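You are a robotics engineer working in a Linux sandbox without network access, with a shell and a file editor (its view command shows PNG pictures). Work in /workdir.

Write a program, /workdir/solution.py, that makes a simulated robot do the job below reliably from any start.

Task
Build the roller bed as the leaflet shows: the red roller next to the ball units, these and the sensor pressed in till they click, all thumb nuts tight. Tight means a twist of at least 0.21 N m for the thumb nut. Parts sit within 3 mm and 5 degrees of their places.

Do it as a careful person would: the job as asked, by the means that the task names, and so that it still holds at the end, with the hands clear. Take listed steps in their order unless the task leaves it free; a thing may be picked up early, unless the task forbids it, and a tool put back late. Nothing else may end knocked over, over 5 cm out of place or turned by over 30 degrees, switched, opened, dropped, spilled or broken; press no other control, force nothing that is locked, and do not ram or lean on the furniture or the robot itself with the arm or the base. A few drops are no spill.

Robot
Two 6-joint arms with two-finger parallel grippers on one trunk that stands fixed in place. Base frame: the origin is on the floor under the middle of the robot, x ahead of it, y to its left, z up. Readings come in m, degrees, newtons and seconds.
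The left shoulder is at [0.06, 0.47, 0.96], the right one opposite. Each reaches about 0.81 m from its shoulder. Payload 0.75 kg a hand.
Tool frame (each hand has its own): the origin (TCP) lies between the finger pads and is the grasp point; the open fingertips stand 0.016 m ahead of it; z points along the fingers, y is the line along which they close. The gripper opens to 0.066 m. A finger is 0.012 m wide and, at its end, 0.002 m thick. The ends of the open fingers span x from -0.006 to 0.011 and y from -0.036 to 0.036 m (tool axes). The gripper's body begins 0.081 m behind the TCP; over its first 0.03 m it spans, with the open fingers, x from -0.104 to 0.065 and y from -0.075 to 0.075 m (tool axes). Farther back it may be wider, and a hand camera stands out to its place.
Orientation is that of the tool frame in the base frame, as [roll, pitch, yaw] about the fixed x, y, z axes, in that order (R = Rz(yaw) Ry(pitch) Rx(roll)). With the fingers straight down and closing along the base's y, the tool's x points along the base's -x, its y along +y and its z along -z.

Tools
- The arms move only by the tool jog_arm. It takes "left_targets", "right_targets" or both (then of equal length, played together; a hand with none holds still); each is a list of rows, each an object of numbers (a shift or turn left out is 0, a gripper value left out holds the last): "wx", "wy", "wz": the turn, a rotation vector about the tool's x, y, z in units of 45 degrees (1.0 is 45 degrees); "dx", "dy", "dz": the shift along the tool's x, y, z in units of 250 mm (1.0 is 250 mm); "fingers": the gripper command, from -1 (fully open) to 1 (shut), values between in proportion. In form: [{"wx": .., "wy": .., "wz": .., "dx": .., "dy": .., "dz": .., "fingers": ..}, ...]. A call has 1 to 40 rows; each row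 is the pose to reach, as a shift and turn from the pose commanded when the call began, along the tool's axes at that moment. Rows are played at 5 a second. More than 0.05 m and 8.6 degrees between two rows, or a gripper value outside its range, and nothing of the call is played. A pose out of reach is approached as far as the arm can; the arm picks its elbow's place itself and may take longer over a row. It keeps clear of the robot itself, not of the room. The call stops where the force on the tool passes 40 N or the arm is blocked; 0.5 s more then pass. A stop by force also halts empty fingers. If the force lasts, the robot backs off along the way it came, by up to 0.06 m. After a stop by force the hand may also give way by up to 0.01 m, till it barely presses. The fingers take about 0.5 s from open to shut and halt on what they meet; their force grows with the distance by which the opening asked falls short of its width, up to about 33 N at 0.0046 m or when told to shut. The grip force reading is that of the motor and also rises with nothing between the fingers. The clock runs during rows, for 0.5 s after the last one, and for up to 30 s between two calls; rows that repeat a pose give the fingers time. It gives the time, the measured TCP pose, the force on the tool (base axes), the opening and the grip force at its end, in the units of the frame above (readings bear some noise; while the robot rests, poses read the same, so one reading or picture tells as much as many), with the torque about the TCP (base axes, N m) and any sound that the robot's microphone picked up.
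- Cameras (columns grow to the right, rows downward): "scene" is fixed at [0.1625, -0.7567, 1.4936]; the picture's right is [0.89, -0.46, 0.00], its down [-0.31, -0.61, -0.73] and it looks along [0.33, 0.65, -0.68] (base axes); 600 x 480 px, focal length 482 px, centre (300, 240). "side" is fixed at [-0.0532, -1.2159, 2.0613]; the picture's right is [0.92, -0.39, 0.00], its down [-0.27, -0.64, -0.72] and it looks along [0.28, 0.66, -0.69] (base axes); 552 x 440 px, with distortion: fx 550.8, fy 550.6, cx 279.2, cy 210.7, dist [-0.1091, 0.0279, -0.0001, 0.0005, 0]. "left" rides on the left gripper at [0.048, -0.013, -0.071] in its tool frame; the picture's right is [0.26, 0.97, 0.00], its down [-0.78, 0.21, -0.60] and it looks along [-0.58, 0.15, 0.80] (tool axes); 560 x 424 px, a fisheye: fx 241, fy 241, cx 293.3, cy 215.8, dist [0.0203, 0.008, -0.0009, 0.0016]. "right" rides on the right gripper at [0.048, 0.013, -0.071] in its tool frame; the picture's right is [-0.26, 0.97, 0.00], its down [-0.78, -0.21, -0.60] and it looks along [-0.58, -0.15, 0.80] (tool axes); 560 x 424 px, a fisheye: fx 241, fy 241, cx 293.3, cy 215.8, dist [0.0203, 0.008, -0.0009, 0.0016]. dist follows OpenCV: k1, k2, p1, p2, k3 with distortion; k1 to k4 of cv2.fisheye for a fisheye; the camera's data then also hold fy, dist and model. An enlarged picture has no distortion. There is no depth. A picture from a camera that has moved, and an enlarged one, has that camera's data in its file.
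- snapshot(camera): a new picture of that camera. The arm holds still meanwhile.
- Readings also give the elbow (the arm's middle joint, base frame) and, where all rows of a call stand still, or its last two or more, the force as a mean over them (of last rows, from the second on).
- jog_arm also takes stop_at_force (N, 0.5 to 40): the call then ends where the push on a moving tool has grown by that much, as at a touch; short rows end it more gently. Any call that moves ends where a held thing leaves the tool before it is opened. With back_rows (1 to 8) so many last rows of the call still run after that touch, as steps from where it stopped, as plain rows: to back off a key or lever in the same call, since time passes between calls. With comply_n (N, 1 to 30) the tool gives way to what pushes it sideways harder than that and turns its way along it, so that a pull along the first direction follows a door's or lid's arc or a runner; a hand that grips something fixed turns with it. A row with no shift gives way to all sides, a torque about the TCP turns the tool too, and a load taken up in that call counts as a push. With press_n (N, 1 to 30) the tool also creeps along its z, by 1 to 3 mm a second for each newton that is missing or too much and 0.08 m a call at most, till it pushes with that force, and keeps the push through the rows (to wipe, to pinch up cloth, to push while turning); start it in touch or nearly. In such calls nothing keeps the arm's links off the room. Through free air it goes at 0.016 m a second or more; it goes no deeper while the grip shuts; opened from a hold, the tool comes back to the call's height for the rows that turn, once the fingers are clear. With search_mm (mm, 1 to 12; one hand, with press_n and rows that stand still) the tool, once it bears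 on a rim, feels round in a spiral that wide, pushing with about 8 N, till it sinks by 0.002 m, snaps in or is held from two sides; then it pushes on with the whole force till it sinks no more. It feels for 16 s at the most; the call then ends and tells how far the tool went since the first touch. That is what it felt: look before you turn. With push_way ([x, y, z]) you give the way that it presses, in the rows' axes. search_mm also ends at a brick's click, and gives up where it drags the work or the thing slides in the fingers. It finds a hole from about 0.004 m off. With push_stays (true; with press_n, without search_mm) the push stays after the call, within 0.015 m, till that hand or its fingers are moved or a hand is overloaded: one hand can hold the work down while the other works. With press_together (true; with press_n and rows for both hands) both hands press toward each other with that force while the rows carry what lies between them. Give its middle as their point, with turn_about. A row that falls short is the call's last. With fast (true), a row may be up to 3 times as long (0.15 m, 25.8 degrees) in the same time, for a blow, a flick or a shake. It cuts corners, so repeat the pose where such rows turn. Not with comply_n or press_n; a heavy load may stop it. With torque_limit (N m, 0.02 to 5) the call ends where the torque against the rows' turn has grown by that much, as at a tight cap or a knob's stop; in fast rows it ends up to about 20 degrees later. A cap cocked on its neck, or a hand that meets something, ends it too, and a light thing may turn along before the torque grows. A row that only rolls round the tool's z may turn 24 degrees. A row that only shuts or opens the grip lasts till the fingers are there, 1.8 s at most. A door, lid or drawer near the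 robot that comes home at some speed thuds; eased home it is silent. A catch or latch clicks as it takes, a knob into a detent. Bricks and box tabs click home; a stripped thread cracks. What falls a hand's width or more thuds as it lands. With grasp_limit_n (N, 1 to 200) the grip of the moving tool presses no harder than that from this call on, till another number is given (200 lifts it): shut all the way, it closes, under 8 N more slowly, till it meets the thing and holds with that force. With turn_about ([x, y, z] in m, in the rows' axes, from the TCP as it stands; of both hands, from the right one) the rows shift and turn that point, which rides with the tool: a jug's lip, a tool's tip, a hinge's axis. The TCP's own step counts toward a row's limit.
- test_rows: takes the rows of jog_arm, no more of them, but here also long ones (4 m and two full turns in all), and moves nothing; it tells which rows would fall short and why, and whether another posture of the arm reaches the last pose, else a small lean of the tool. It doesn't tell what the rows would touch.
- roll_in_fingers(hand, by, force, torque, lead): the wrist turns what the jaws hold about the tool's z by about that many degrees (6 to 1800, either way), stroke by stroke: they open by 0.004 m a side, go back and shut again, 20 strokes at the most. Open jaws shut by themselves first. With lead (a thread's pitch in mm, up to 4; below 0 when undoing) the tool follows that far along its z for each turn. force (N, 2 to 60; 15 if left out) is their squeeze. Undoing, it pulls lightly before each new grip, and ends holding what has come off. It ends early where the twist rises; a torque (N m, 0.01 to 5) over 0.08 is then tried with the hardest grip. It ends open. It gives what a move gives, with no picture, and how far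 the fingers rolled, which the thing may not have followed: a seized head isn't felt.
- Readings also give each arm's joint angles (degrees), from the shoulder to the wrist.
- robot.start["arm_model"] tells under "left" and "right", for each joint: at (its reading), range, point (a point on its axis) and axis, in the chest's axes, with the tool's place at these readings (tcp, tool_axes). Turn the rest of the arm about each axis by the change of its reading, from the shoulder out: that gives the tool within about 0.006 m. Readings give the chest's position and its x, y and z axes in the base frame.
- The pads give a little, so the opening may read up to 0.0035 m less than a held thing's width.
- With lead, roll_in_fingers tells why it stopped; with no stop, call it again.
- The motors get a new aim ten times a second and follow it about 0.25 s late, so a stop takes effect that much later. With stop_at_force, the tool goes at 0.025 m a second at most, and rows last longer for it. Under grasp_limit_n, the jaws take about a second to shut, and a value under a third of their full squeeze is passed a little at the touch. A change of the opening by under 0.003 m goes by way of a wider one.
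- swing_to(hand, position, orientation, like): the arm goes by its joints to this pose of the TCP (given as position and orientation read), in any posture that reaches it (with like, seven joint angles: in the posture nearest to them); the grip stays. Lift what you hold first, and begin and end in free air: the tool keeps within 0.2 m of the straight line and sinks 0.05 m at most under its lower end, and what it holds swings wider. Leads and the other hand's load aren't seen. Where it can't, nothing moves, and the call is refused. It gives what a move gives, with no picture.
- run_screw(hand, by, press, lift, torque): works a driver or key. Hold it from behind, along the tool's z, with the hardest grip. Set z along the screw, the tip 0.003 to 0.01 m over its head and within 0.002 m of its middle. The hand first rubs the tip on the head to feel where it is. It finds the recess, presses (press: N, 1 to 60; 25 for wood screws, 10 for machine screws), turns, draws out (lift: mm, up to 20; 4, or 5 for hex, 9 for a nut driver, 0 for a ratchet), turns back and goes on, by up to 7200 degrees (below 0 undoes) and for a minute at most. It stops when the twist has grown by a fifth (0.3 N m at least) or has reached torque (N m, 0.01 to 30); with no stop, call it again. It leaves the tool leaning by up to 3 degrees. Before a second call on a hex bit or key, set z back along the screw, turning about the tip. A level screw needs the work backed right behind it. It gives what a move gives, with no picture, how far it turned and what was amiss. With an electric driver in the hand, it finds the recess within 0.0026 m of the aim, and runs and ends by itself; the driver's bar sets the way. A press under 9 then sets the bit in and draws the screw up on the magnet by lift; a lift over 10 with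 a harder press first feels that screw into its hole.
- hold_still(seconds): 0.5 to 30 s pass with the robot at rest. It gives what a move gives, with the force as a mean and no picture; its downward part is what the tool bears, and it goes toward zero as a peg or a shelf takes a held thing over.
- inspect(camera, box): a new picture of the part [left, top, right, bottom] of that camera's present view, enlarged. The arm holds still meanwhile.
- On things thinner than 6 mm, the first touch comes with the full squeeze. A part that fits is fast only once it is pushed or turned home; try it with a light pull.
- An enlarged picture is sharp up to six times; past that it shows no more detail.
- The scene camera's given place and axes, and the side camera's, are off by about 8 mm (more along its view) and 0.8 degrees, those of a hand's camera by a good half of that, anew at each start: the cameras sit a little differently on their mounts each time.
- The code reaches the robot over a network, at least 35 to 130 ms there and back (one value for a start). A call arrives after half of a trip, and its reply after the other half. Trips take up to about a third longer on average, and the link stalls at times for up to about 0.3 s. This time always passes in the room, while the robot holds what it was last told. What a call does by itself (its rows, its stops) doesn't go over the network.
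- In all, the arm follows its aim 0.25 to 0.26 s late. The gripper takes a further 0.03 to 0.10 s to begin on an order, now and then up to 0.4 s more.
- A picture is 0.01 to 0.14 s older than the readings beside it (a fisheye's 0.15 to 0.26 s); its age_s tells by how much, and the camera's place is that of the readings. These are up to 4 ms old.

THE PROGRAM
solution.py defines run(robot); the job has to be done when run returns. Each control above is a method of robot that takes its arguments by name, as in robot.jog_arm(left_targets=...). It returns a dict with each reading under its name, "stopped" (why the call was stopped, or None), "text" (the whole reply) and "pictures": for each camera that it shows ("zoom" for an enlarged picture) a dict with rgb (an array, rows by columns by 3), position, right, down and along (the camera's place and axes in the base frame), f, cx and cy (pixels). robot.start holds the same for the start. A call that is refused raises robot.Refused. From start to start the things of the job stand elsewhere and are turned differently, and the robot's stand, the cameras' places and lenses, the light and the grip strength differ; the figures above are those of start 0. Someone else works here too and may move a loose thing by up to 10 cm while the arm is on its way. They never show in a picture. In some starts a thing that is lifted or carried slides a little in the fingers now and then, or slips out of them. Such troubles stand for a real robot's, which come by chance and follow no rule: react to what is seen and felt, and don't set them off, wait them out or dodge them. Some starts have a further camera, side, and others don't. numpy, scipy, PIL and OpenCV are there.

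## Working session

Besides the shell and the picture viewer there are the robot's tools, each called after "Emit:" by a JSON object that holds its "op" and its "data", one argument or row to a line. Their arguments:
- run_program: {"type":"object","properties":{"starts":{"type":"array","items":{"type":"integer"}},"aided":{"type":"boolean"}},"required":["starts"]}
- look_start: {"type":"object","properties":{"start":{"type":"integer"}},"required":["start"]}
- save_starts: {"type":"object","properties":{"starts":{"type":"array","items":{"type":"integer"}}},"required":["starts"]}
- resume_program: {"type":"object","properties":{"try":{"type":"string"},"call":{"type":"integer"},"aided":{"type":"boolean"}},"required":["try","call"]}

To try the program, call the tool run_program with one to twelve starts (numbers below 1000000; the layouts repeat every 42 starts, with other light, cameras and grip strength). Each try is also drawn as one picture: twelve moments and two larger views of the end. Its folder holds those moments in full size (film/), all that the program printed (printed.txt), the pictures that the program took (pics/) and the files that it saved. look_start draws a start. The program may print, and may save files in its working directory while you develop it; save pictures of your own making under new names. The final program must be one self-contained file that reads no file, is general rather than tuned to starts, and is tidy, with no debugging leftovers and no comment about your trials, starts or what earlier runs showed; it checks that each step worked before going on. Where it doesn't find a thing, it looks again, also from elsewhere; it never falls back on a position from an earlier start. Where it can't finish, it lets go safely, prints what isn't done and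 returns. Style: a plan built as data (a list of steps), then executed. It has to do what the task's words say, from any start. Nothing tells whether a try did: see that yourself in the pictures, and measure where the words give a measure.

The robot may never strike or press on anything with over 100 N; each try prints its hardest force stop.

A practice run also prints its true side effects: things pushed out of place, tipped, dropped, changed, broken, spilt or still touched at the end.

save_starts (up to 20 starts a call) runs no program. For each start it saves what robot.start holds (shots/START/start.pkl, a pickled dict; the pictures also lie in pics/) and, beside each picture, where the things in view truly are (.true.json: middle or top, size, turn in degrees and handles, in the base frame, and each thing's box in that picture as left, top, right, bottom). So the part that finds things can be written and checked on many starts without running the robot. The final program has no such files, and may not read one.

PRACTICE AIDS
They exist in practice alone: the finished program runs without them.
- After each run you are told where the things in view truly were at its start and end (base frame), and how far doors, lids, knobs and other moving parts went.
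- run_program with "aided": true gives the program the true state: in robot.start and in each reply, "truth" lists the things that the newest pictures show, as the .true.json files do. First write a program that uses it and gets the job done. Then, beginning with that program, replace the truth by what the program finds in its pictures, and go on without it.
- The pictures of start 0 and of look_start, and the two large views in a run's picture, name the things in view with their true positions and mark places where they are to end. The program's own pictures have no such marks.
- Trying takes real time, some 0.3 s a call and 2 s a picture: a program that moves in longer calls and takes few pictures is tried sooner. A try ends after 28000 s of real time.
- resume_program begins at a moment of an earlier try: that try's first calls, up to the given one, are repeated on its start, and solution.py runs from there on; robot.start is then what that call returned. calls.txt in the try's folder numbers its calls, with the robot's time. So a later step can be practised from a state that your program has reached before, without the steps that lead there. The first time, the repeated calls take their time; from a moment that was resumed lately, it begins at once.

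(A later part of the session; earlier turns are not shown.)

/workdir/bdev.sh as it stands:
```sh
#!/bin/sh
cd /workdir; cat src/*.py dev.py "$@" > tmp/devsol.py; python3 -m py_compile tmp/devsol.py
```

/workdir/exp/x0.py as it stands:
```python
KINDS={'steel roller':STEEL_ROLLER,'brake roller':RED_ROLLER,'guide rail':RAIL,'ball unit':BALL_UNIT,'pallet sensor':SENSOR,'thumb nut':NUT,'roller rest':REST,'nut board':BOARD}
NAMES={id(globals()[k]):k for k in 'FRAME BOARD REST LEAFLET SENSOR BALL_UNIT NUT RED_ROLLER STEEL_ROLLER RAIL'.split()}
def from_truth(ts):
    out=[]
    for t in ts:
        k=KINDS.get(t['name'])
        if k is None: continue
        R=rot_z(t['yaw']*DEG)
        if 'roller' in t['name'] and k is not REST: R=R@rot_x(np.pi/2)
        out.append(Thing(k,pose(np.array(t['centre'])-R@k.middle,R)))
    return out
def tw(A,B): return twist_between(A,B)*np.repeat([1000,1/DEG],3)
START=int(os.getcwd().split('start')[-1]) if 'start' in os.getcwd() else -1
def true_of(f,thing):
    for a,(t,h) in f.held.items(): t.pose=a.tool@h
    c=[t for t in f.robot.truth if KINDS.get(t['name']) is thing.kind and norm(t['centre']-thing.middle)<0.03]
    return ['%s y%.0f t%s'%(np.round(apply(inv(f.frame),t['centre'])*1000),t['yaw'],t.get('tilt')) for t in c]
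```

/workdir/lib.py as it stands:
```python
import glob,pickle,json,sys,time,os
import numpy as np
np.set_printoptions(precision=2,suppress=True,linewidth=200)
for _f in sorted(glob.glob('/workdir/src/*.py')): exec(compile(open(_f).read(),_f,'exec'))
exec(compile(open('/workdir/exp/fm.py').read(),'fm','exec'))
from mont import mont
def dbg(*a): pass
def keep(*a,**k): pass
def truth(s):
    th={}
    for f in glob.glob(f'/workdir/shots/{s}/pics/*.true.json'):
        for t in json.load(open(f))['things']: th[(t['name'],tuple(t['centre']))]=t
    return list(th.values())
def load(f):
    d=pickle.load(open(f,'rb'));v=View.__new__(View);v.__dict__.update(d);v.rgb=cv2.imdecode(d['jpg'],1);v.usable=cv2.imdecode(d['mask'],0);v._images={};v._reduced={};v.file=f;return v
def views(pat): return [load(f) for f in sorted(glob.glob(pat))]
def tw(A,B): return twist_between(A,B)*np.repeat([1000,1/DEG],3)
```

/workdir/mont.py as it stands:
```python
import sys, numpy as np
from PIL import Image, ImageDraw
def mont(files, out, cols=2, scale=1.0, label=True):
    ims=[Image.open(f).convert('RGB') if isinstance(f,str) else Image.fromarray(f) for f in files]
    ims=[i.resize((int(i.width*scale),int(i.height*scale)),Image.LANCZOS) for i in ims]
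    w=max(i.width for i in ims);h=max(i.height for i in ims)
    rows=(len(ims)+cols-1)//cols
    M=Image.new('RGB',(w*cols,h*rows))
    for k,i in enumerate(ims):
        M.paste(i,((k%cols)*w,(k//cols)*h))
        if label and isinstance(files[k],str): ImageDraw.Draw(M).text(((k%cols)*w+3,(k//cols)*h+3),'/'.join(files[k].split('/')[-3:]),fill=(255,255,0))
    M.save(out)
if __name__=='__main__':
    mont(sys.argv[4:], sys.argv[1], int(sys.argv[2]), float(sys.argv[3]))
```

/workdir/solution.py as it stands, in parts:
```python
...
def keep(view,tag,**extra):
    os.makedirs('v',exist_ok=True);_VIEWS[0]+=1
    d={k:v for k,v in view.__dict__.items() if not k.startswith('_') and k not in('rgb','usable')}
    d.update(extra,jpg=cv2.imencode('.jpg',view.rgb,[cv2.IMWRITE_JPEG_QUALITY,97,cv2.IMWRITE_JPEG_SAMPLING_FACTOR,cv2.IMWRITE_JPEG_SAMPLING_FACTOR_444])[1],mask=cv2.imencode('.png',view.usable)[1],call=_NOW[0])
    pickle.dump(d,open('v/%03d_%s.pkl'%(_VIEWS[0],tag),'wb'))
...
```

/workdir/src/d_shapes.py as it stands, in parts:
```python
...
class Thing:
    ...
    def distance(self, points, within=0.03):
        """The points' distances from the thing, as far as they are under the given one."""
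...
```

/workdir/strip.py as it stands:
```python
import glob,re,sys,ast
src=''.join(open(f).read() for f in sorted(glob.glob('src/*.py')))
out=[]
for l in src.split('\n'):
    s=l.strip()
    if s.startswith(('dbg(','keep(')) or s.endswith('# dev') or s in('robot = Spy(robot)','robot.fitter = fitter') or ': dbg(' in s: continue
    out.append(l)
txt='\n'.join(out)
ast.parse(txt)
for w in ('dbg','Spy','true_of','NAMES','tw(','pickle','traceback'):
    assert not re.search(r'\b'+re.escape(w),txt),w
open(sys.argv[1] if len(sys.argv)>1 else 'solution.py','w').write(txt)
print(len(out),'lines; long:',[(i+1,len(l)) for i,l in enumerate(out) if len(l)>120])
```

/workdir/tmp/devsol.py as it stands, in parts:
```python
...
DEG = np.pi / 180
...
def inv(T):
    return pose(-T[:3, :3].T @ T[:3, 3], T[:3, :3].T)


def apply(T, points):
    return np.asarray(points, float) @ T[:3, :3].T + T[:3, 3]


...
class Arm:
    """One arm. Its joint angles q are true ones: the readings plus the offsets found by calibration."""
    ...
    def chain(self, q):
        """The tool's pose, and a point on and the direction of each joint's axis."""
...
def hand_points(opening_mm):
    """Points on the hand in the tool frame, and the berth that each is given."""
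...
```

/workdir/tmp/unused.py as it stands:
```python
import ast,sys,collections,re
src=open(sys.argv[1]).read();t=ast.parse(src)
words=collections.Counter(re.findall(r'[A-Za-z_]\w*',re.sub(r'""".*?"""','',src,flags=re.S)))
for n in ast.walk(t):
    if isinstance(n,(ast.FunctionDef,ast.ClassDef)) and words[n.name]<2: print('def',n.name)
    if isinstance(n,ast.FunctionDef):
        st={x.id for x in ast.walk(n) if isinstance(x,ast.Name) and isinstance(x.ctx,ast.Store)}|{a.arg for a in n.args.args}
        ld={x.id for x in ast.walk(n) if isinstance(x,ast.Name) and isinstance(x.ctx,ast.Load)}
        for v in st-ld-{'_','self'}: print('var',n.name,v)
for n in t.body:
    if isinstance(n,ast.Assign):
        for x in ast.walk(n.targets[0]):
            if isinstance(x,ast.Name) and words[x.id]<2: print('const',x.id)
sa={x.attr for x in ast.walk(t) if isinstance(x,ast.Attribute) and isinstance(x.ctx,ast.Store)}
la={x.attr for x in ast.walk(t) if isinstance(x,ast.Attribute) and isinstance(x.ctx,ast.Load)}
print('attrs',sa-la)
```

Emit:
{"op": "run_program", "data": {
  "starts": [35,37,25,39]
}}

```text
start 35: the program ran to its end; ended at 316 s after 140 calls; force stops 0; side effects: none; picture: runs/035_start35/film.png
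truly, at the start (base frame, m): steel roller middle [0.523, 0.407, 0.756], turned 88.0 degrees; steel roller middle [0.429, 0.311, 0.761], turned -99.0 degrees; steel roller middle [0.413, 0.212, 0.761], turned -99.0 degrees; steel roller middle [0.424, 0.085, 0.762], turned 137.0 degrees; brake roller middle [0.343, 0.276, 0.76], turned 81.0 degrees; guide rail middle [0.22, -0.02, 0.747], turned -95.0 degrees; guide rail middle [0.289, 0.032, 0.747], turned -87.0 degrees; ball unit middle [0.522, -0.32, 0.755], turned 8.0 degrees; ball unit middle [0.395, -0.545, 0.752], turned 70.0 degrees; pallet sensor middle [0.42, -0.4, 0.758], turned -90.0 degrees; thumb nut middle [0.29, -0.302, 0.749], turned -105.0 degrees; thumb nut middle [0.363, -0.342, 0.764], turned 131.0 degrees; thumb nut middle [0.3, -0.415, 0.749], turned -158.0 degrees; thumb nut middle [0.292, -0.545, 0.749], turned 150.0 degrees; roller rest middle [0.421, 0.262, 0.745], turned -99.0 degrees; nut board middle [0.385, -0.4, 0.748], turned -90.0 degrees
truly, at the end (base frame, m): steel roller middle [0.523, 0.407, 0.756], turned 88.0 degrees; steel roller middle [0.429, 0.311, 0.761], turned -99.0 degrees; steel roller middle [0.413, 0.213, 0.761], turned -99.0 degrees; steel roller middle [0.29, 0.435, 0.756], turned -90.0 degrees; brake roller middle [0.425, -0.164, 0.778], turned 90.0 degrees; guide rail middle [0.22, -0.02, 0.747], turned -95.0 degrees; guide rail middle [0.289, 0.032, 0.747], turned -87.0 degrees; ball unit middle [0.522, -0.32, 0.755], turned 8.0 degrees; ball unit middle [0.395, -0.545, 0.752], turned 70.0 degrees; pallet sensor middle [0.42, -0.4, 0.758], turned -90.0 degrees; thumb nut middle [0.29, -0.302, 0.749], turned -105.0 degrees; thumb nut middle [0.363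, -0.342, 0.764], turned 131.0 degrees; thumb nut middle [0.3, -0.415, 0.749], turned -158.0 degrees; thumb nut middle [0.292, -0.545, 0.749], turned 150.0 degrees; nut board middle [0.385, -0.4, 0.748], turned -90.0 degrees; roller rest middle [0.421, 0.262, 0.745], turned -99.0 degrees
The roller bed is built.

start 37: the program ran to its end; ended at 351 s after 158 calls; force stops 2, the hardest at 40 N; side effects: none; picture: runs/035_start37/film.png
truly, at the start (base frame, m): steel roller middle [0.561, 0.469, 0.759], turned 26.0 degrees; steel roller middle [0.574, 0.36, 0.761], turned -97.0 degrees; steel roller middle [0.562, 0.261, 0.761], turned -97.0 degrees; steel roller middle [0.555, 0.211, 0.761], turned -97.0 degrees; brake roller middle [0.431, 0.284, 0.756], turned 3.0 degrees; guide rail middle [0.357, -0.082, 0.747], turned -82.0 degrees; guide rail middle [0.432, -0.031, 0.747], turned -85.0 degrees; ball unit middle [0.68, -0.267, 0.755], turned -16.0 degrees; ball unit middle [0.738, -0.35, 0.755], turned -144.0 degrees; pallet sensor middle [0.57, -0.35, 0.758], turned -90.0 degrees; thumb nut middle [0.545, -0.235, 0.754], turned 177.0 degrees; thumb nut middle [0.496, -0.285, 0.764], turned 80.0 degrees; thumb nut middle [0.472, -0.386, 0.764], turned -108.0 degrees; thumb nut middle [0.527, -0.423, 0.764], turned 73.0 degrees; nut board middle [0.535, -0.35, 0.748], turned -90.0 degrees
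truly, at the end (base frame, m): steel roller middle [0.561, 0.469, 0.759], turned 26.0 degrees; steel roller middle [0.574, 0.36, 0.761], turned -97.0 degrees; steel roller middle [0.562, 0.261, 0.761], turned -97.0 degrees; steel roller middle [0.555, 0.211, 0.761], turned -97.0 degrees; brake roller middle [0.575, -0.114, 0.778], turned 90.0 degrees; guide rail middle [0.357, -0.082, 0.747], turned -82.0 degrees; guide rail middle [0.432, -0.031, 0.747], turned -85.0 degrees; ball unit middle [0.68, -0.267, 0.755], turned -16.0 degrees; ball unit middle [0.738, -0.35, 0.755], turned -144.0 degrees; pallet sensor middle [0.57, -0.35, 0.758], turned -90.0 degrees; thumb nut middle [0.545, -0.235, 0.754], turned 177.0 degrees; thumb nut middle [0.496, -0.285, 0.764], turned 80.0 degrees; thumb nut middle [0.472, -0.386, 0.764], turned -108.0 degrees; thumb nut middle [0.527, -0.423, 0.764], turned 73.0 degrees; nut board middle [0.535, -0.35, 0.748], turned -90.0 degrees; roller rest middle [0.568, 0.31, 0.745], turned -97.0 degrees
lay in the red roller: stopped in row 5 (right hand): the force on the tool passed its limit at 40 N (the readings are from after the stop); the commanded pose is now the measured one
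The roller bed is built.

start 25: the program ran to its end; ended at 371 s after 170 calls; force stops 0; side effects: none; picture: runs/035_start25/film.png
truly, at the start (base frame, m): steel roller middle [0.621, 0.41, 0.756], turned -51.0 degrees; steel roller middle [0.416, 0.356, 0.761], turned -108.0 degrees; steel roller middle [0.386, 0.261, 0.761], turned -108.0 degrees; steel roller middle [0.37, 0.213, 0.761], turned -108.0 degrees; brake roller middle [0.401, 0.308, 0.761], turned -108.0 degrees; guide rail middle [0.323, -0.064, 0.747], turned -84.0 degrees; guide rail middle [0.387, -0.009, 0.747], turned -89.0 degrees; ball unit middle [0.643, -0.249, 0.755], turned -147.0 degrees; ball unit middle [0.709, -0.343, 0.755], turned -160.0 degrees; pallet sensor middle [0.711, -0.266, 0.753], turned -157.0 degrees; thumb nut middle [0.381, -0.241, 0.754], turned -93.0 degrees; thumb nut middle [0.43, -0.353, 0.764], turned -92.0 degrees; thumb nut middle [0.428, -0.406, 0.764], turned -92.0 degrees; thumb nut middle [0.438, -0.507, 0.749], turned -40.0 degrees; roller rest middle [0.401, 0.308, 0.745], turned -108.0 degrees; nut board middle [0.464, -0.381, 0.748], turned -92.0 degrees
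truly, at the end (base frame, m): steel roller middle [0.621, 0.41, 0.756], turned -51.0 degrees; steel roller middle [0.416, 0.356, 0.761], turned -108.0 degrees; steel roller middle [0.386, 0.261, 0.761], turned -108.0 degrees; steel roller middle [0.37, 0.213, 0.761], turned -108.0 degrees; brake roller middle [0.525, -0.114, 0.778], turned -90.0 degrees; guide rail middle [0.323, -0.064, 0.747], turned -84.0 degrees; guide rail middle [0.387, -0.009, 0.747], turned -89.0 degrees; ball unit middle [0.643, -0.249, 0.755], turned -147.0 degrees; ball unit middle [0.709, -0.343, 0.755], turned -160.0 degrees; pallet sensor middle [0.711, -0.266, 0.753], turned -157.0 degrees; thumb nut middle [0.381, -0.241, 0.754], turned -93.0 degrees; thumb nut middle [0.43, -0.353, 0.764], turned -92.0 degrees; thumb nut middle [0.428, -0.406, 0.764], turned -92.0 degrees; thumb nut middle [0.438, -0.507, 0.749], turned -40.0 degrees; nut board middle [0.464, -0.381, 0.748], turned -92.0 degrees; roller rest middle [0.401, 0.308, 0.745], turned -108.0 degrees
The roller bed is built.

start 39: the program ran to its end; ended at 293 s after 134 calls; force stops 0; side effects: none; picture: runs/035_start39/film.png
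truly, at the start (base frame, m): steel roller middle [0.536, 0.356, 0.761], turned -88.0 degrees; steel roller middle [0.401, 0.301, 0.756], turned -164.0 degrees; steel roller middle [0.541, 0.206, 0.761], turned -88.0 degrees; steel roller middle [0.543, 0.156, 0.761], turned -88.0 degrees; brake roller middle [0.539, 0.256, 0.761], turned -88.0 degrees; guide rail middle [0.373, -0.042, 0.747], turned 82.0 degrees; guide rail middle [0.452, -0.065, 0.747], turned -86.0 degrees; ball unit middle [0.683, -0.281, 0.755], turned -89.0 degrees; ball unit middle [0.626, -0.557, 0.755], turned 81.0 degrees; pallet sensor middle [0.674, -0.381, 0.753], turned 179.0 degrees; thumb nut middle [0.564, -0.283, 0.754], turned 159.0 degrees; thumb nut middle [0.547, -0.418, 0.764], turned -138.0 degrees; thumb nut middle [0.467, -0.416, 0.764], turned -105.0 degrees; thumb nut middle [0.488, -0.525, 0.749], turned -137.0 degrees; nut board middle [0.508, -0.399, 0.748], turned -105.0 degrees; roller rest middle [0.539, 0.256, 0.745], turned -88.0 degrees
truly, at the end (base frame, m): steel roller middle [0.536, 0.356, 0.761], turned -88.0 degrees; steel roller middle [0.401, 0.301, 0.756], turned -164.0 degrees; steel roller middle [0.541, 0.206, 0.761], turned -88.0 degrees; steel roller middle [0.543, 0.156, 0.761], turned -88.0 degrees; brake roller middle [0.576, -0.164, 0.778], turned 90.0 degrees; guide rail middle [0.373, -0.042, 0.747], turned 82.0 degrees; guide rail middle [0.452, -0.065, 0.747], turned -86.0 degrees; ball unit middle [0.683, -0.281, 0.755], turned -89.0 degrees; ball unit middle [0.626, -0.557, 0.755], turned 81.0 degrees; pallet sensor middle [0.674, -0.381, 0.753], turned 179.0 degrees; thumb nut middle [0.564, -0.283, 0.754], turned 159.0 degrees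; thumb nut middle [0.547, -0.418, 0.764], turned -138.0 degrees; thumb nut middle [0.467, -0.416, 0.764], turned -105.0 degrees; thumb nut middle [0.488, -0.525, 0.749], turned -137.0 degrees; nut board middle [0.508, -0.399, 0.748], turned -105.0 degrees; roller rest middle [0.539, 0.256, 0.745], turned -88.0 degrees
The roller bed is built.
```

```bash
cd /workdir && cp tmp/final032.py solution.py; for s in 37; do echo == $s; sed -n '/STEP lay in the red/,$p' runs/035_start$s/log.txt | cut -c1-190 | head -75; done; ls runs/035_start37/v | tail -30; cat sc.py
```

```text
== 37
[79 142 33] STEP lay in the red roller
[82 174 33] study red roller 0.83 0.97 1.00 [-0.87 -1.26 -6.06] [-0.07  1.   -0.  ]
[83 174 43] leg red roller left -120 short cost 2.2+3.9 then 12.9 [-30. -10.  22.] [1. 0. 0.]
[85 189 44] close left red roller 0.86 n 192 [ 0.51 -0.4  -4.61  0.47  0.03  0.13]
[88 194 44] at grip [ 0.49 -0.1  -0.12]
[89 196 44] shut [30.8]
[92 199 44] in hand left red roller 0.84 n 159 [ 0.44  0.06 -0.32  0.46  0.04  0.11]
[95 208 44] in hand left red roller 0.87 n 159 [-0.05  0.12 -0.08  0.1   0.    0.05]
[96 211 44] set down [-1.84 -1.68  0.04] [ 3.6 -2.1 -1.1]
[100 222 44] study red roller 0.79 0.98 1.00 [11.14 -1.19 -2.25] [ 0.   -1.    0.03]
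[101 222 45] sight left doubt 1.5 score 0.74 n 989 [0.]
[101 222 46] leg red roller right -55  cost 4.7+1.6 then 0.0 [84.  0. 38.] [ 0. -1.  0.]
[104 235 46] close right red roller 0.65 n 196 [ 0.16 -1.84 -3.35  1.8   0.04  1.05]
[112 247 46] at grip [-0.25 -0.94 -2.46]
[113 248 46] shut [30.8]
[116 251 46] in hand right red roller 0.36 n 173 [0.32 1.49 0.3  0.3  0.01 0.37]
[116 251 46] wider 0.36 [0.32 1.49 0.3  0.3  0.01 0.37] 
[117 253 46] STOPPED jog_arm stopped in row 5 (right hand): the force on the tool passed its limit at 40 N (the readings are from after the stop); the commanded pose is now the measured one
[117 253 46] TROUBLE stopped in row 5 (right hand): the force on the tool passed its limit at 40 N (the readings are from after the stop); the commanded pose is now the measured one
[120 257 47] STOPPED jog_arm stopped in row 3 (right hand): the force on the tool passed its limit at 40 N (the readings are from after the stop); the commanded pose is now the measured one
[127 275 52] stock red roller 0.81 [561.94   2.76 759.19] -0.0
[127 275 52] STEP lay in the red roller
[129 283 55] study red roller 0.79 0.98 1.00 [-0.82 -2.74 -1.06] [ 0.06  1.   -0.03]
[130 283 55] sight left doubt 1.5 score 0.72 n 1041 [2.]
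[130 283 65] leg red roller right 125 short cost 4.6+3.0 then 0.0 [84.  0. 38.] [ 0. -1.  0.]
[133 307 65] close right red roller 0.57 n 220 [-0.04  1.05 -2.89  2.21 -0.11  0.71]
[136 312 65] at grip [-0.77  0.29 -0.18]
[137 314 65] shut [31.0]
[140 317 66] in hand right red roller 0.33 n 184 [ 0.09  0.58  0.37  0.17 -0.01  1.  ]
[140 317 66] wider 0.35 [ 0.21  1.1   0.25  0.27 -0.01  1.1 ] 
[143 326 66] sight right doubt 1.6 score 0.80 n 433 [5.]
[144 326 66] in hand right red roller 0.33 n 185 [ 0.46 -0.18 -0.31 -0.    0.03 -0.02]
[144 326 66] wider 0.34 [ 0.64 -0.21 -0.37 -0.    0.   -0.01] 
[150 334 66] hover [-0.2   0.06  0.06] []
[151 337 66] lowered [-0.81  0.93 -0.57] [-3.  -2.7 -2.1]
[152 339 66] down [-0.65  0.96  0.22] [-0.6 -0.5 -0.1]
[156 346 66] sight right doubt 1.5 score 0.76 n 997 [2.]
[157 346 67] seated? red roller 0.72 [-0.62 -0.68 -0.87] 1.6
022_tile.pkl
023_tile.pkl
024_tile.pkl
025_tile.pkl
026_tile.pkl
027_tile.pkl
028_tile.pkl
029_tile.pkl
030_tile.pkl
031_tile.pkl
032_tile.pkl
033_tile.pkl
034_tile.pkl
035_study.pkl
036_close.pkl
037_hand.pkl
038_hand.pkl
039_study.pkl
040_frame.pkl
041_close.pkl
042_hand.pkl
043_tile.pkl
044_study.pkl
045_frame.pkl
046_close.pkl
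047_hand.pkl
048_frame.pkl
049_hand.pkl
050_frame.pkl
051_seated.pkl
"""sc.py out cols size run:start:call,call : kept views by call number"""
from lib import *
out,cols,size=sys.argv[1],int(sys.argv[2]),int(sys.argv[3]);ims=[]
for p in sys.argv[4:]:
    r,s,n=p.split(':');want=[int(k) for k in n.split(',')]
    for f in sorted(glob.glob(f'runs/{r}_start{s}/v/*')):
        if pickle.load(open(f,'rb'))['call'] in want:
            v=load(f);it=[(globals()[k].shape,T) for k,T in getattr(v,'items',[])]
            im=draw(v,it if not os.environ.get('RAW') else [],size/v.rgb.shape[1]);cv2.putText(im,s+' '+os.path.basename(v.file)[:-4]+' c%d'%v.call,(3,12),0,0.4,(255,255,0));ims.append(im)
mont(ims,out,cols)
```

```bash
cd /workdir && ./py sc.py tmp/a.png 3 420 035:37:100,104,116,127,129,140; ls runs/035_start37/film; ./py - <<'E'
from lib import *
for n in ('041_close','042_hand'):
    v=load(f'runs/035_start37/v/{n}.pkl');F=dict(v.items)['FRAME'];T=v.items[0][1];print(v.read/DEG,(inv(F)@T)[:3,3]*1000,(inv(F)@T)[:3,2])
E
```

```text
00_0s.png
01_21s.png
02_39s.png
03_63s.png
04_87s.png
05_108s.png
06_124s.png
07_171s.png
08_222s.png
09_262s.png
10_301s.png
11_351s.png
[ 39.66  59.11  50.82  22.31  36.   -69.91] [-30.07   0.5   20.54] [ 1.    0.01 -0.  ]
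[ 38.    61.01  49.58  27.43  35.31 -75.51] [-28.03  -1.97  46.47] [1.   0.01 0.  ]
```

View /workdir/tmp/a.png

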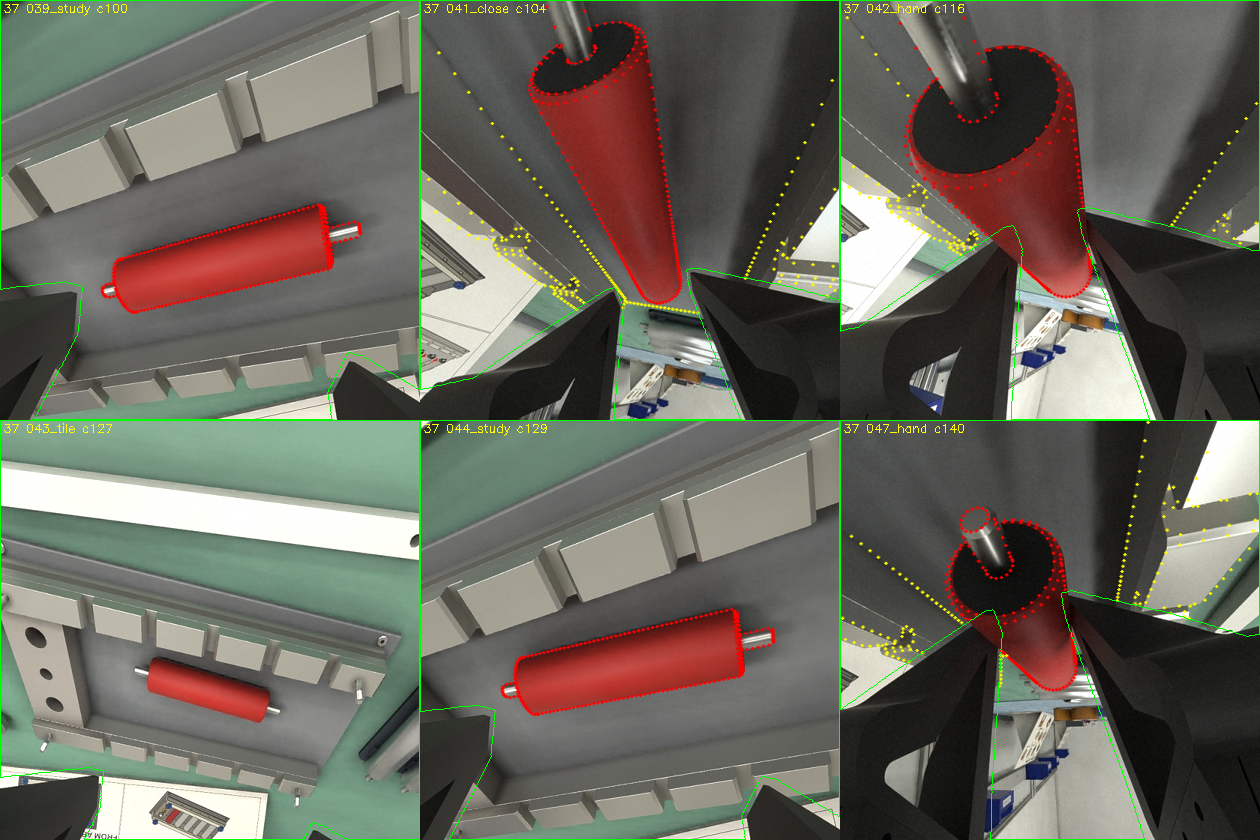

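```bash
cd /workdir && grep calibrated runs/035_start37/log.txt | cut -c1-150; ./py - <<'E'
from lib import *
import re
for run in ('035_start35','035_start37','035_start25','035_start39','034_start35','034_start37','034_start39','034_start27'):
    fs=sorted(glob.glob(f'runs/{run}/v/*'))
    for a,b in zip(fs,fs[1:]):
        if 'close' in a:
            A,B=load(a),load(b)
            print(run,A.call,A.read/DEG,(B.read/DEG,(B.items[0][1]-A.items[0][1])[:3,3]*1000) if 'hand' in b else 'stopped')
class R: start=pickle.load(open('shots/37/start.pkl','rb'))
arm=Arm(R,'right');W=pickle.load(open('exp/worlds/37.pkl','rb'));arm.offsets=W['offsets'][1]
v=load('runs/035_start37/v/042_hand.pkl');arm.read=v.read;T=arm.tool;print(T,arm.chain(arm.q)[1])
P=apply(T,hand_points(31)[0])
for k,X in W['things']+[('FRAME',W['frame'])]:
    d=Thing(globals()[k],X).distance(P,0.1);
    if d.min()<0.1: print(k,d.min(),hand_points(31)[0][d.argmin()]*1000)
E
```

```text
[40 82 5] calibrated left [0.82 0.02 0.53 0.67 1.92 2.29] [573.47 -20.71 736.96] [ 9.  1.  2. 18.  4.  0.  5.  5.  0.  0.  1.  8. 20.  8. 22.  2.  1. 
[40 82 5] calibrated right [ 0.83  0.56 -0.5   0.33 -0.98 -1.9 ] [573.47 -20.71 736.96] [ 9.  1.  2. 18.  4.  0.  5.  5.  0.  0.  1.  8. 20.  8. 22.  
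035_start35 87 [-49.4   46.92  66.13   7.47  70.19  75.08] (array([-49.2 ,  46.84,  66.04,   6.88,  70.42,  74.9 ]), array([-1.38, -0.44, 38.1 ]))
035_start35 103 [-31.26  21.1  115.22  -5.66  51.18 -25.62] (array([-31.39,  20.25, 115.3 ,  -5.42,  51.19, -26.13]), array([ 1.21, -0.56, 40.56]))
035_start35 120 [ 51.28  54.42  51.5   -0.16  71.37 -43.77] (array([ 51.29,  54.95,  50.37,  -0.47,  72.46, -43.08]), array([ 0.31, -1.6 , 37.73]))
035_start37 85 [-40.41  40.82  84.21  20.63  74.89  35.59] (array([-40.36,  41.48,  84.77,  20.79,  75.02,  34.59]), array([-3.82,  2.36, 34.33]))
035_start37 104 [ 39.66  59.11  50.82  22.31  36.   -69.91] (array([ 38.  ,  61.01,  49.58,  27.43,  35.31, -75.51]), array([-2.43, -2.08, 25.93]))
035_start37 133 [ 35.32  58.12  49.51  27.94  49.59 -65.46] (array([ 34.48,  60.51,  47.11,  30.22,  50.23, -68.2 ]), array([-0.93, -1.33, 28.79]))
035_start25 123 [-23.62  32.81  96.01  -3.87  69.9   -8.52] (array([-23.89,  32.28,  96.45,  -3.9 ,  68.77,  -8.79]), array([ 0.37,  0.14, 37.93]))
035_start25 144 [ 41.27  55.68  52.49  21.03  48.38 -54.48] (array([ 41.05,  56.5 ,  50.9 ,  19.82,  49.6 , -53.5 ]), array([-2.63, -2.48, 34.49]))
035_start39 85 [-30.47  29.9  102.7   24.27  28.61 125.1 ] (array([-30.81,  29.77, 103.19,  28.55,  27.78, 119.68]), array([-1.18,  2.16, 36.01]))
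035_start39 106 [ 37.22  58.78  49.56  23.3   44.09 -66.61] (array([ 37.16,  61.37,  45.  ,  20.11,  46.86, -64.  ]), array([-2.73, -2.8 , 28.22]))
034_start35 87 [-39.22  46.63  67.41 -18.26  69.2  -84.8 ] (array([-39.22,  47.42,  65.66, -17.8 ,  70.61, -83.95]), array([ 1.52,  0.14, 38.27]))
034_start35 105 [-32.47  18.5  119.34  -2.99  44.86 -28.41] (array([-32.64,  17.81, 119.26,  -2.76,  45.06, -29.13]), array([ 1.18, -0.9 , 40.34]))
034_start35 127 [50.88 53.28 51.48 -0.19 68.86 46.53] (array([50.83, 54.58, 48.48,  0.63, 71.26, 45.36]), array([ 0.99, -0.35, 36.58]))
034_start37 85 [-36.72  36.28  91.9   19.    67.2   38.11] (array([-36.58,  35.91,  92.88,  18.58,  66.64,  38.41]), array([-2.65,  1.03, 37.96]))
034_start37 124 [41.23 57.32 50.35 -3.52 39.37 50.42] stopped
034_start37 150 [40.92 57.03 50.89 -2.1  38.68 48.  ] (array([41.69, 60.27, 40.97, -2.19, 47.47, 49.61]), array([ 1.45, -0.53, 40.78]))
034_start39 85 [-27.42  34.47  92.02  14.69  35.67 -42.82] (array([-27.39,  34.88,  91.48,  13.46,  36.57, -42.03]), array([-1.91, -0.48, 35.99]))
034_start39 111 [41.32 58.01 48.2  -3.4  40.61 51.52] stopped
034_start39 134 [41.49 55.83 51.39 -5.39 37.09 50.21] (array([42.57, 58.49, 45.73, -5.62, 40.9 , 50.83]), array([-2.35, -0.23, 31.96]))
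034_start27 85 [-30.15  32.43  99.43  34.38  27.99 -66.61] (array([-30.14,  32.42,  99.37,  33.36,  28.06, -65.75]), array([-0.9 ,  0.43, 35.66]))
034_start27 109 [38.02 59.12 48.61  8.29 33.68 37.9 ] stopped
034_start27 130 [ 42.09  59.41  48.33 -16.6   33.12  58.01] stopped
034_start27 149 [  38.09   59.03   49.12    9.66   33.82 -143.37] stopped
034_start27 167 [  38.1    58.96   49.23    9.71   33.86 -143.1 ] stopped
034_start27 185 [ 42.    59.23  48.41 -16.38  33.1   58.02] stopped
034_start27 205 [  38.07   58.57   49.86    9.71   33.89 -143.39] stopped
034_start27 225 [ 42.08  59.06  48.96 -16.59  32.46  57.93] stopped
034_start27 246 [  41.4    60.7    44.59   -8.08   37.9  -129.68] stopped
034_start27 267 [ 42.17  58.91  49.1  -16.97  32.8   58.43] stopped
034_start27 288 [  38.2    58.77   49.34    9.84   33.99 -143.59] stopped
[[ 0.23 -0.93  0.3   0.57]
 [-0.82 -0.01  0.58  0.  ]
 [-0.53 -0.38 -0.76  0.8 ]
 [ 0.    0.    0.    1.  ]] [[ 0.06 -0.47  0.96]
 [ 0.06 -0.47  0.96]
 [ 0.29 -0.29  1.05]
 [ 0.51 -0.11  0.95]
 [ 0.51 -0.11  0.95]
 [ 0.51 -0.11  0.95]]
RAIL 0.07032734813146979 [ 25.  75. -81.]
FRAME 0.019356560180698593 [ 20.06  38.49 -38.  ]
```

View /workdir/runs/035_start37/film/09_262s.png

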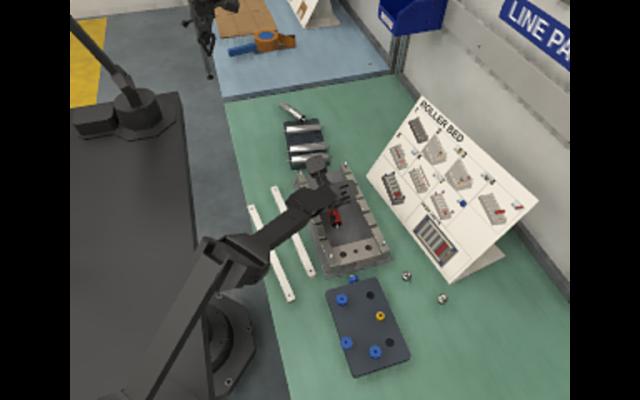

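```bash
cd /workdir && ls runs | sed 's/.*start//' | sort -nu | tr '\n' ' '; python3 strip.py && python3 tmp/unused.py solution.py && grep -c "dbg\|keep(" solution.py; sed -n '/def next_leg/,/def rail_grip(/p' solution.py; ./bdev.sh exp/x0.py; export OMP_NUM_THREADS=1; (timeout 500 ./py mock.py 35 10 > tmp/m1.txt 2>&1 &); timeout 500 ./py mock.py 27 36; sleep 10; cat tmp/m1.txt; for s in 35 10 27 36; do echo == $s; ./ml $s 'leg .* roller|TROUBLE'; done
```

```text
0 1 2 6 8 10 11 12 16 20 21 22 23 24 25 26 27 28 29 30 31 32 33 34 35 36 37 38 39 40 41 48 58 63 69 85 86 87 88 90 91 92 93 100 111 136 138 139 140 143 145 169 170 171 175 177 178 180 182 210 211 212 214 216 217 219 220 222 224 253 257 262 263 266 267 268 270 336 337 338 339 341 346 347 351 352 354 362 363 2496 lines; long: []
def run
attrs set()
0
    def next_leg(self, thing, goals, legs_so_far):
        """Arm, slant, tool pose and opening for picking a thing up, and the seat to take it to next."""
        def leg(before, after):
            return min(((before[key][0] + after[key][0], key) for key in before if key in after),
                       key=lambda item: item[0], default=(np.inf, None))

        here = self.grips(thing, thing.pose, False)
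        tables = {goal: self.grips(thing, self.frame @ goal.pose) for goal in goals}
        to_go, relay = dict.fromkeys(goals, 0.0), RELAY_COST * (1 + legs_so_far)
        if here and min(leg(here, table)[0] for table in tables.values()) > relay + 1.5:
            berths = self.berths(thing) if thing.kind in ROLLERS else []
            stops = self.stations(thing) + (self.bridges(thing) if thing.kind in ROLLERS else []) + berths
            stops = [seat for seat in stops if not self.may_hide_a_part(apply(self.frame, seat.pose[:3, 3]))]
            for seat in stops:
                tables[seat], to_go[seat] = self.grips(thing, self.frame @ seat.pose), np.inf
            for seat in 3 * stops:
                onward = min(leg(tables[seat], tables[other])[0] + to_go[other] for other in tables)
                to_go[seat] = relay * (1 + (seat in berths)) + onward
        seat = min(tables, key=lambda seat: leg(here, tables[seat])[0] + to_go[seat])
        cost, key = leg(here, tables[seat])
        if cost + to_go[seat] == np.inf:
            raise Trouble(f"there is no room to grip the {thing.kind.name}")
        return *key[:2], *here[key][1:], seat

    def rail_grip(self, arm, rail, poses, sliding=False):
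The roller bed is built.
27 ok time 1162 calls 469 pics 195
The roller bed is built.
36 ok time 1170 calls 452 pics 191
The roller bed is built.
35 ok time 1141 calls 439 pics 184
The roller bed is built.
10 ok time 1155 calls 466 pics 197
== 35
leg steel roller left 75 cost 0.5+0.4 then 0.0 [-514.8 -135.78 16. ] [-0. 1. 0.]
leg red roller left -100 cost 0.5+0.3 then 3.6 [ -40. -165. 30.] [ 0. -1. 0.]
leg red roller right -90 cost 0.2+0.9 then 0.0 [84. 0. 38.] [ 0. -1. 0.]
leg steel roller left -115 cost 0.6+2.1 then 0.0 [32. 0. 38.] [ 0. -1. 0.]
leg steel roller left -105 cost 0.4+1.1 then 0.0 [-20. 0. 38.] [ 0. -1. 0.]
leg steel roller left 95 cost 0.3+0.6 then 0.0 [-72. 0. 38.] [ 0. -1. 0.]
leg steel roller left 80 cost 0.5+0.7 then 0.0 [-124. 0. 38.] [ 0. -1. 0.]
== 10
leg red roller left 90 cost 1.6+0.5 then 3.9 [ -80. -165. 30.] [ 0. -1. 0.]
leg red roller right 100 cost 0.4+1.0 then 0.0 [84. 0. 38.] [ 0. -1. 0.]
leg steel roller left 100 cost 1.3+0.4 then 4.1 [ -80. -165. 30.] [ 0. -1. 0.]
leg steel roller right 110 cost 0.6+1.0 then 0.0 [32. 0. 38.] [ 0. -1. 0.]
leg steel roller left 90 cost 0.4+0.3 then 5.1 [-120. -165. 30.] [ 0. -1. 0.]
leg steel roller right 120 cost 0.9+1.7 then 0.0 [-20. 0. 38.] [ 0. -1. 0.]
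leg steel roller left 115 cost 1.2+2.9 then 0.0 [-72. 0. 38.] [ 0. -1. 0.]
leg steel roller left -70 cost 1.0+1.4 then 0.0 [-124. 0. 38.] [ 0. -1. 0.]
== 27
leg red roller left 100 cost 1.7+0.6 then 4.5 [ -80. -165. 30.] [ 0. -1. 0.]
leg red roller right 115 cost 0.7+1.3 then 0.0 [84. 0. 38.] [ 0. -1. 0.]
leg steel roller left 105 cost 1.1+0.6 then 5.2 [ -80. -165. 30.] [ 0. -1. 0.]
leg steel roller right 125 cost 1.0+1.8 then 0.0 [32. 0. 38.] [ 0. -1. 0.]
leg steel roller left 90 cost 0.3+0.5 then 9.2 [-120. -165. 30.] [ 0. -1. 0.]
leg steel roller right 120 short cost 2.5+4.2 then 0.0 [-20. 0. 38.] [ 0. -1. 0.]
leg steel roller left 120 short cost 3.2+6.6 then 0.0 [-72. 0. 38.] [ 0. -1. 0.]
leg steel roller left -45 cost 2.7+3.0 then 0.0 [-124. 0. 38.] [ 0. -1. 0.]
== 36
leg steel roller left -95 cost 3.0+0.3 then 0.0 [-515.94 73.68 16. ] [-0.01 1. 0. ]
leg red roller left 95 cost 1.0+0.3 then 3.6 [ -80. -165. 30.] [ 0. -1. 0.]
leg red roller right 90 cost 0.2+0.9 then 0.0 [84. 0. 38.] [ 0. -1. 0.]
leg steel roller left 95 cost 0.4+0.3 then 3.3 [ -80. -165. 30.] [ 0. -1. 0.]
leg steel roller right 90 cost 0.2+0.6 then 0.0 [32. 0. 38.] [ 0. -1. 0.]
leg steel roller left -65 short cost 34.9+4.3 then 0.0 [-20. 0. 38.] [ 0. -1. 0.]
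leg steel roller left 70 cost 0.5+1.6 then 0.0 [-72. 0. 38.] [ 0. -1. 0.]
leg steel roller left -80 cost 0.4+0.8 then 0.0 [-124. 0. 38.] [ 0. -1. 0.]
```

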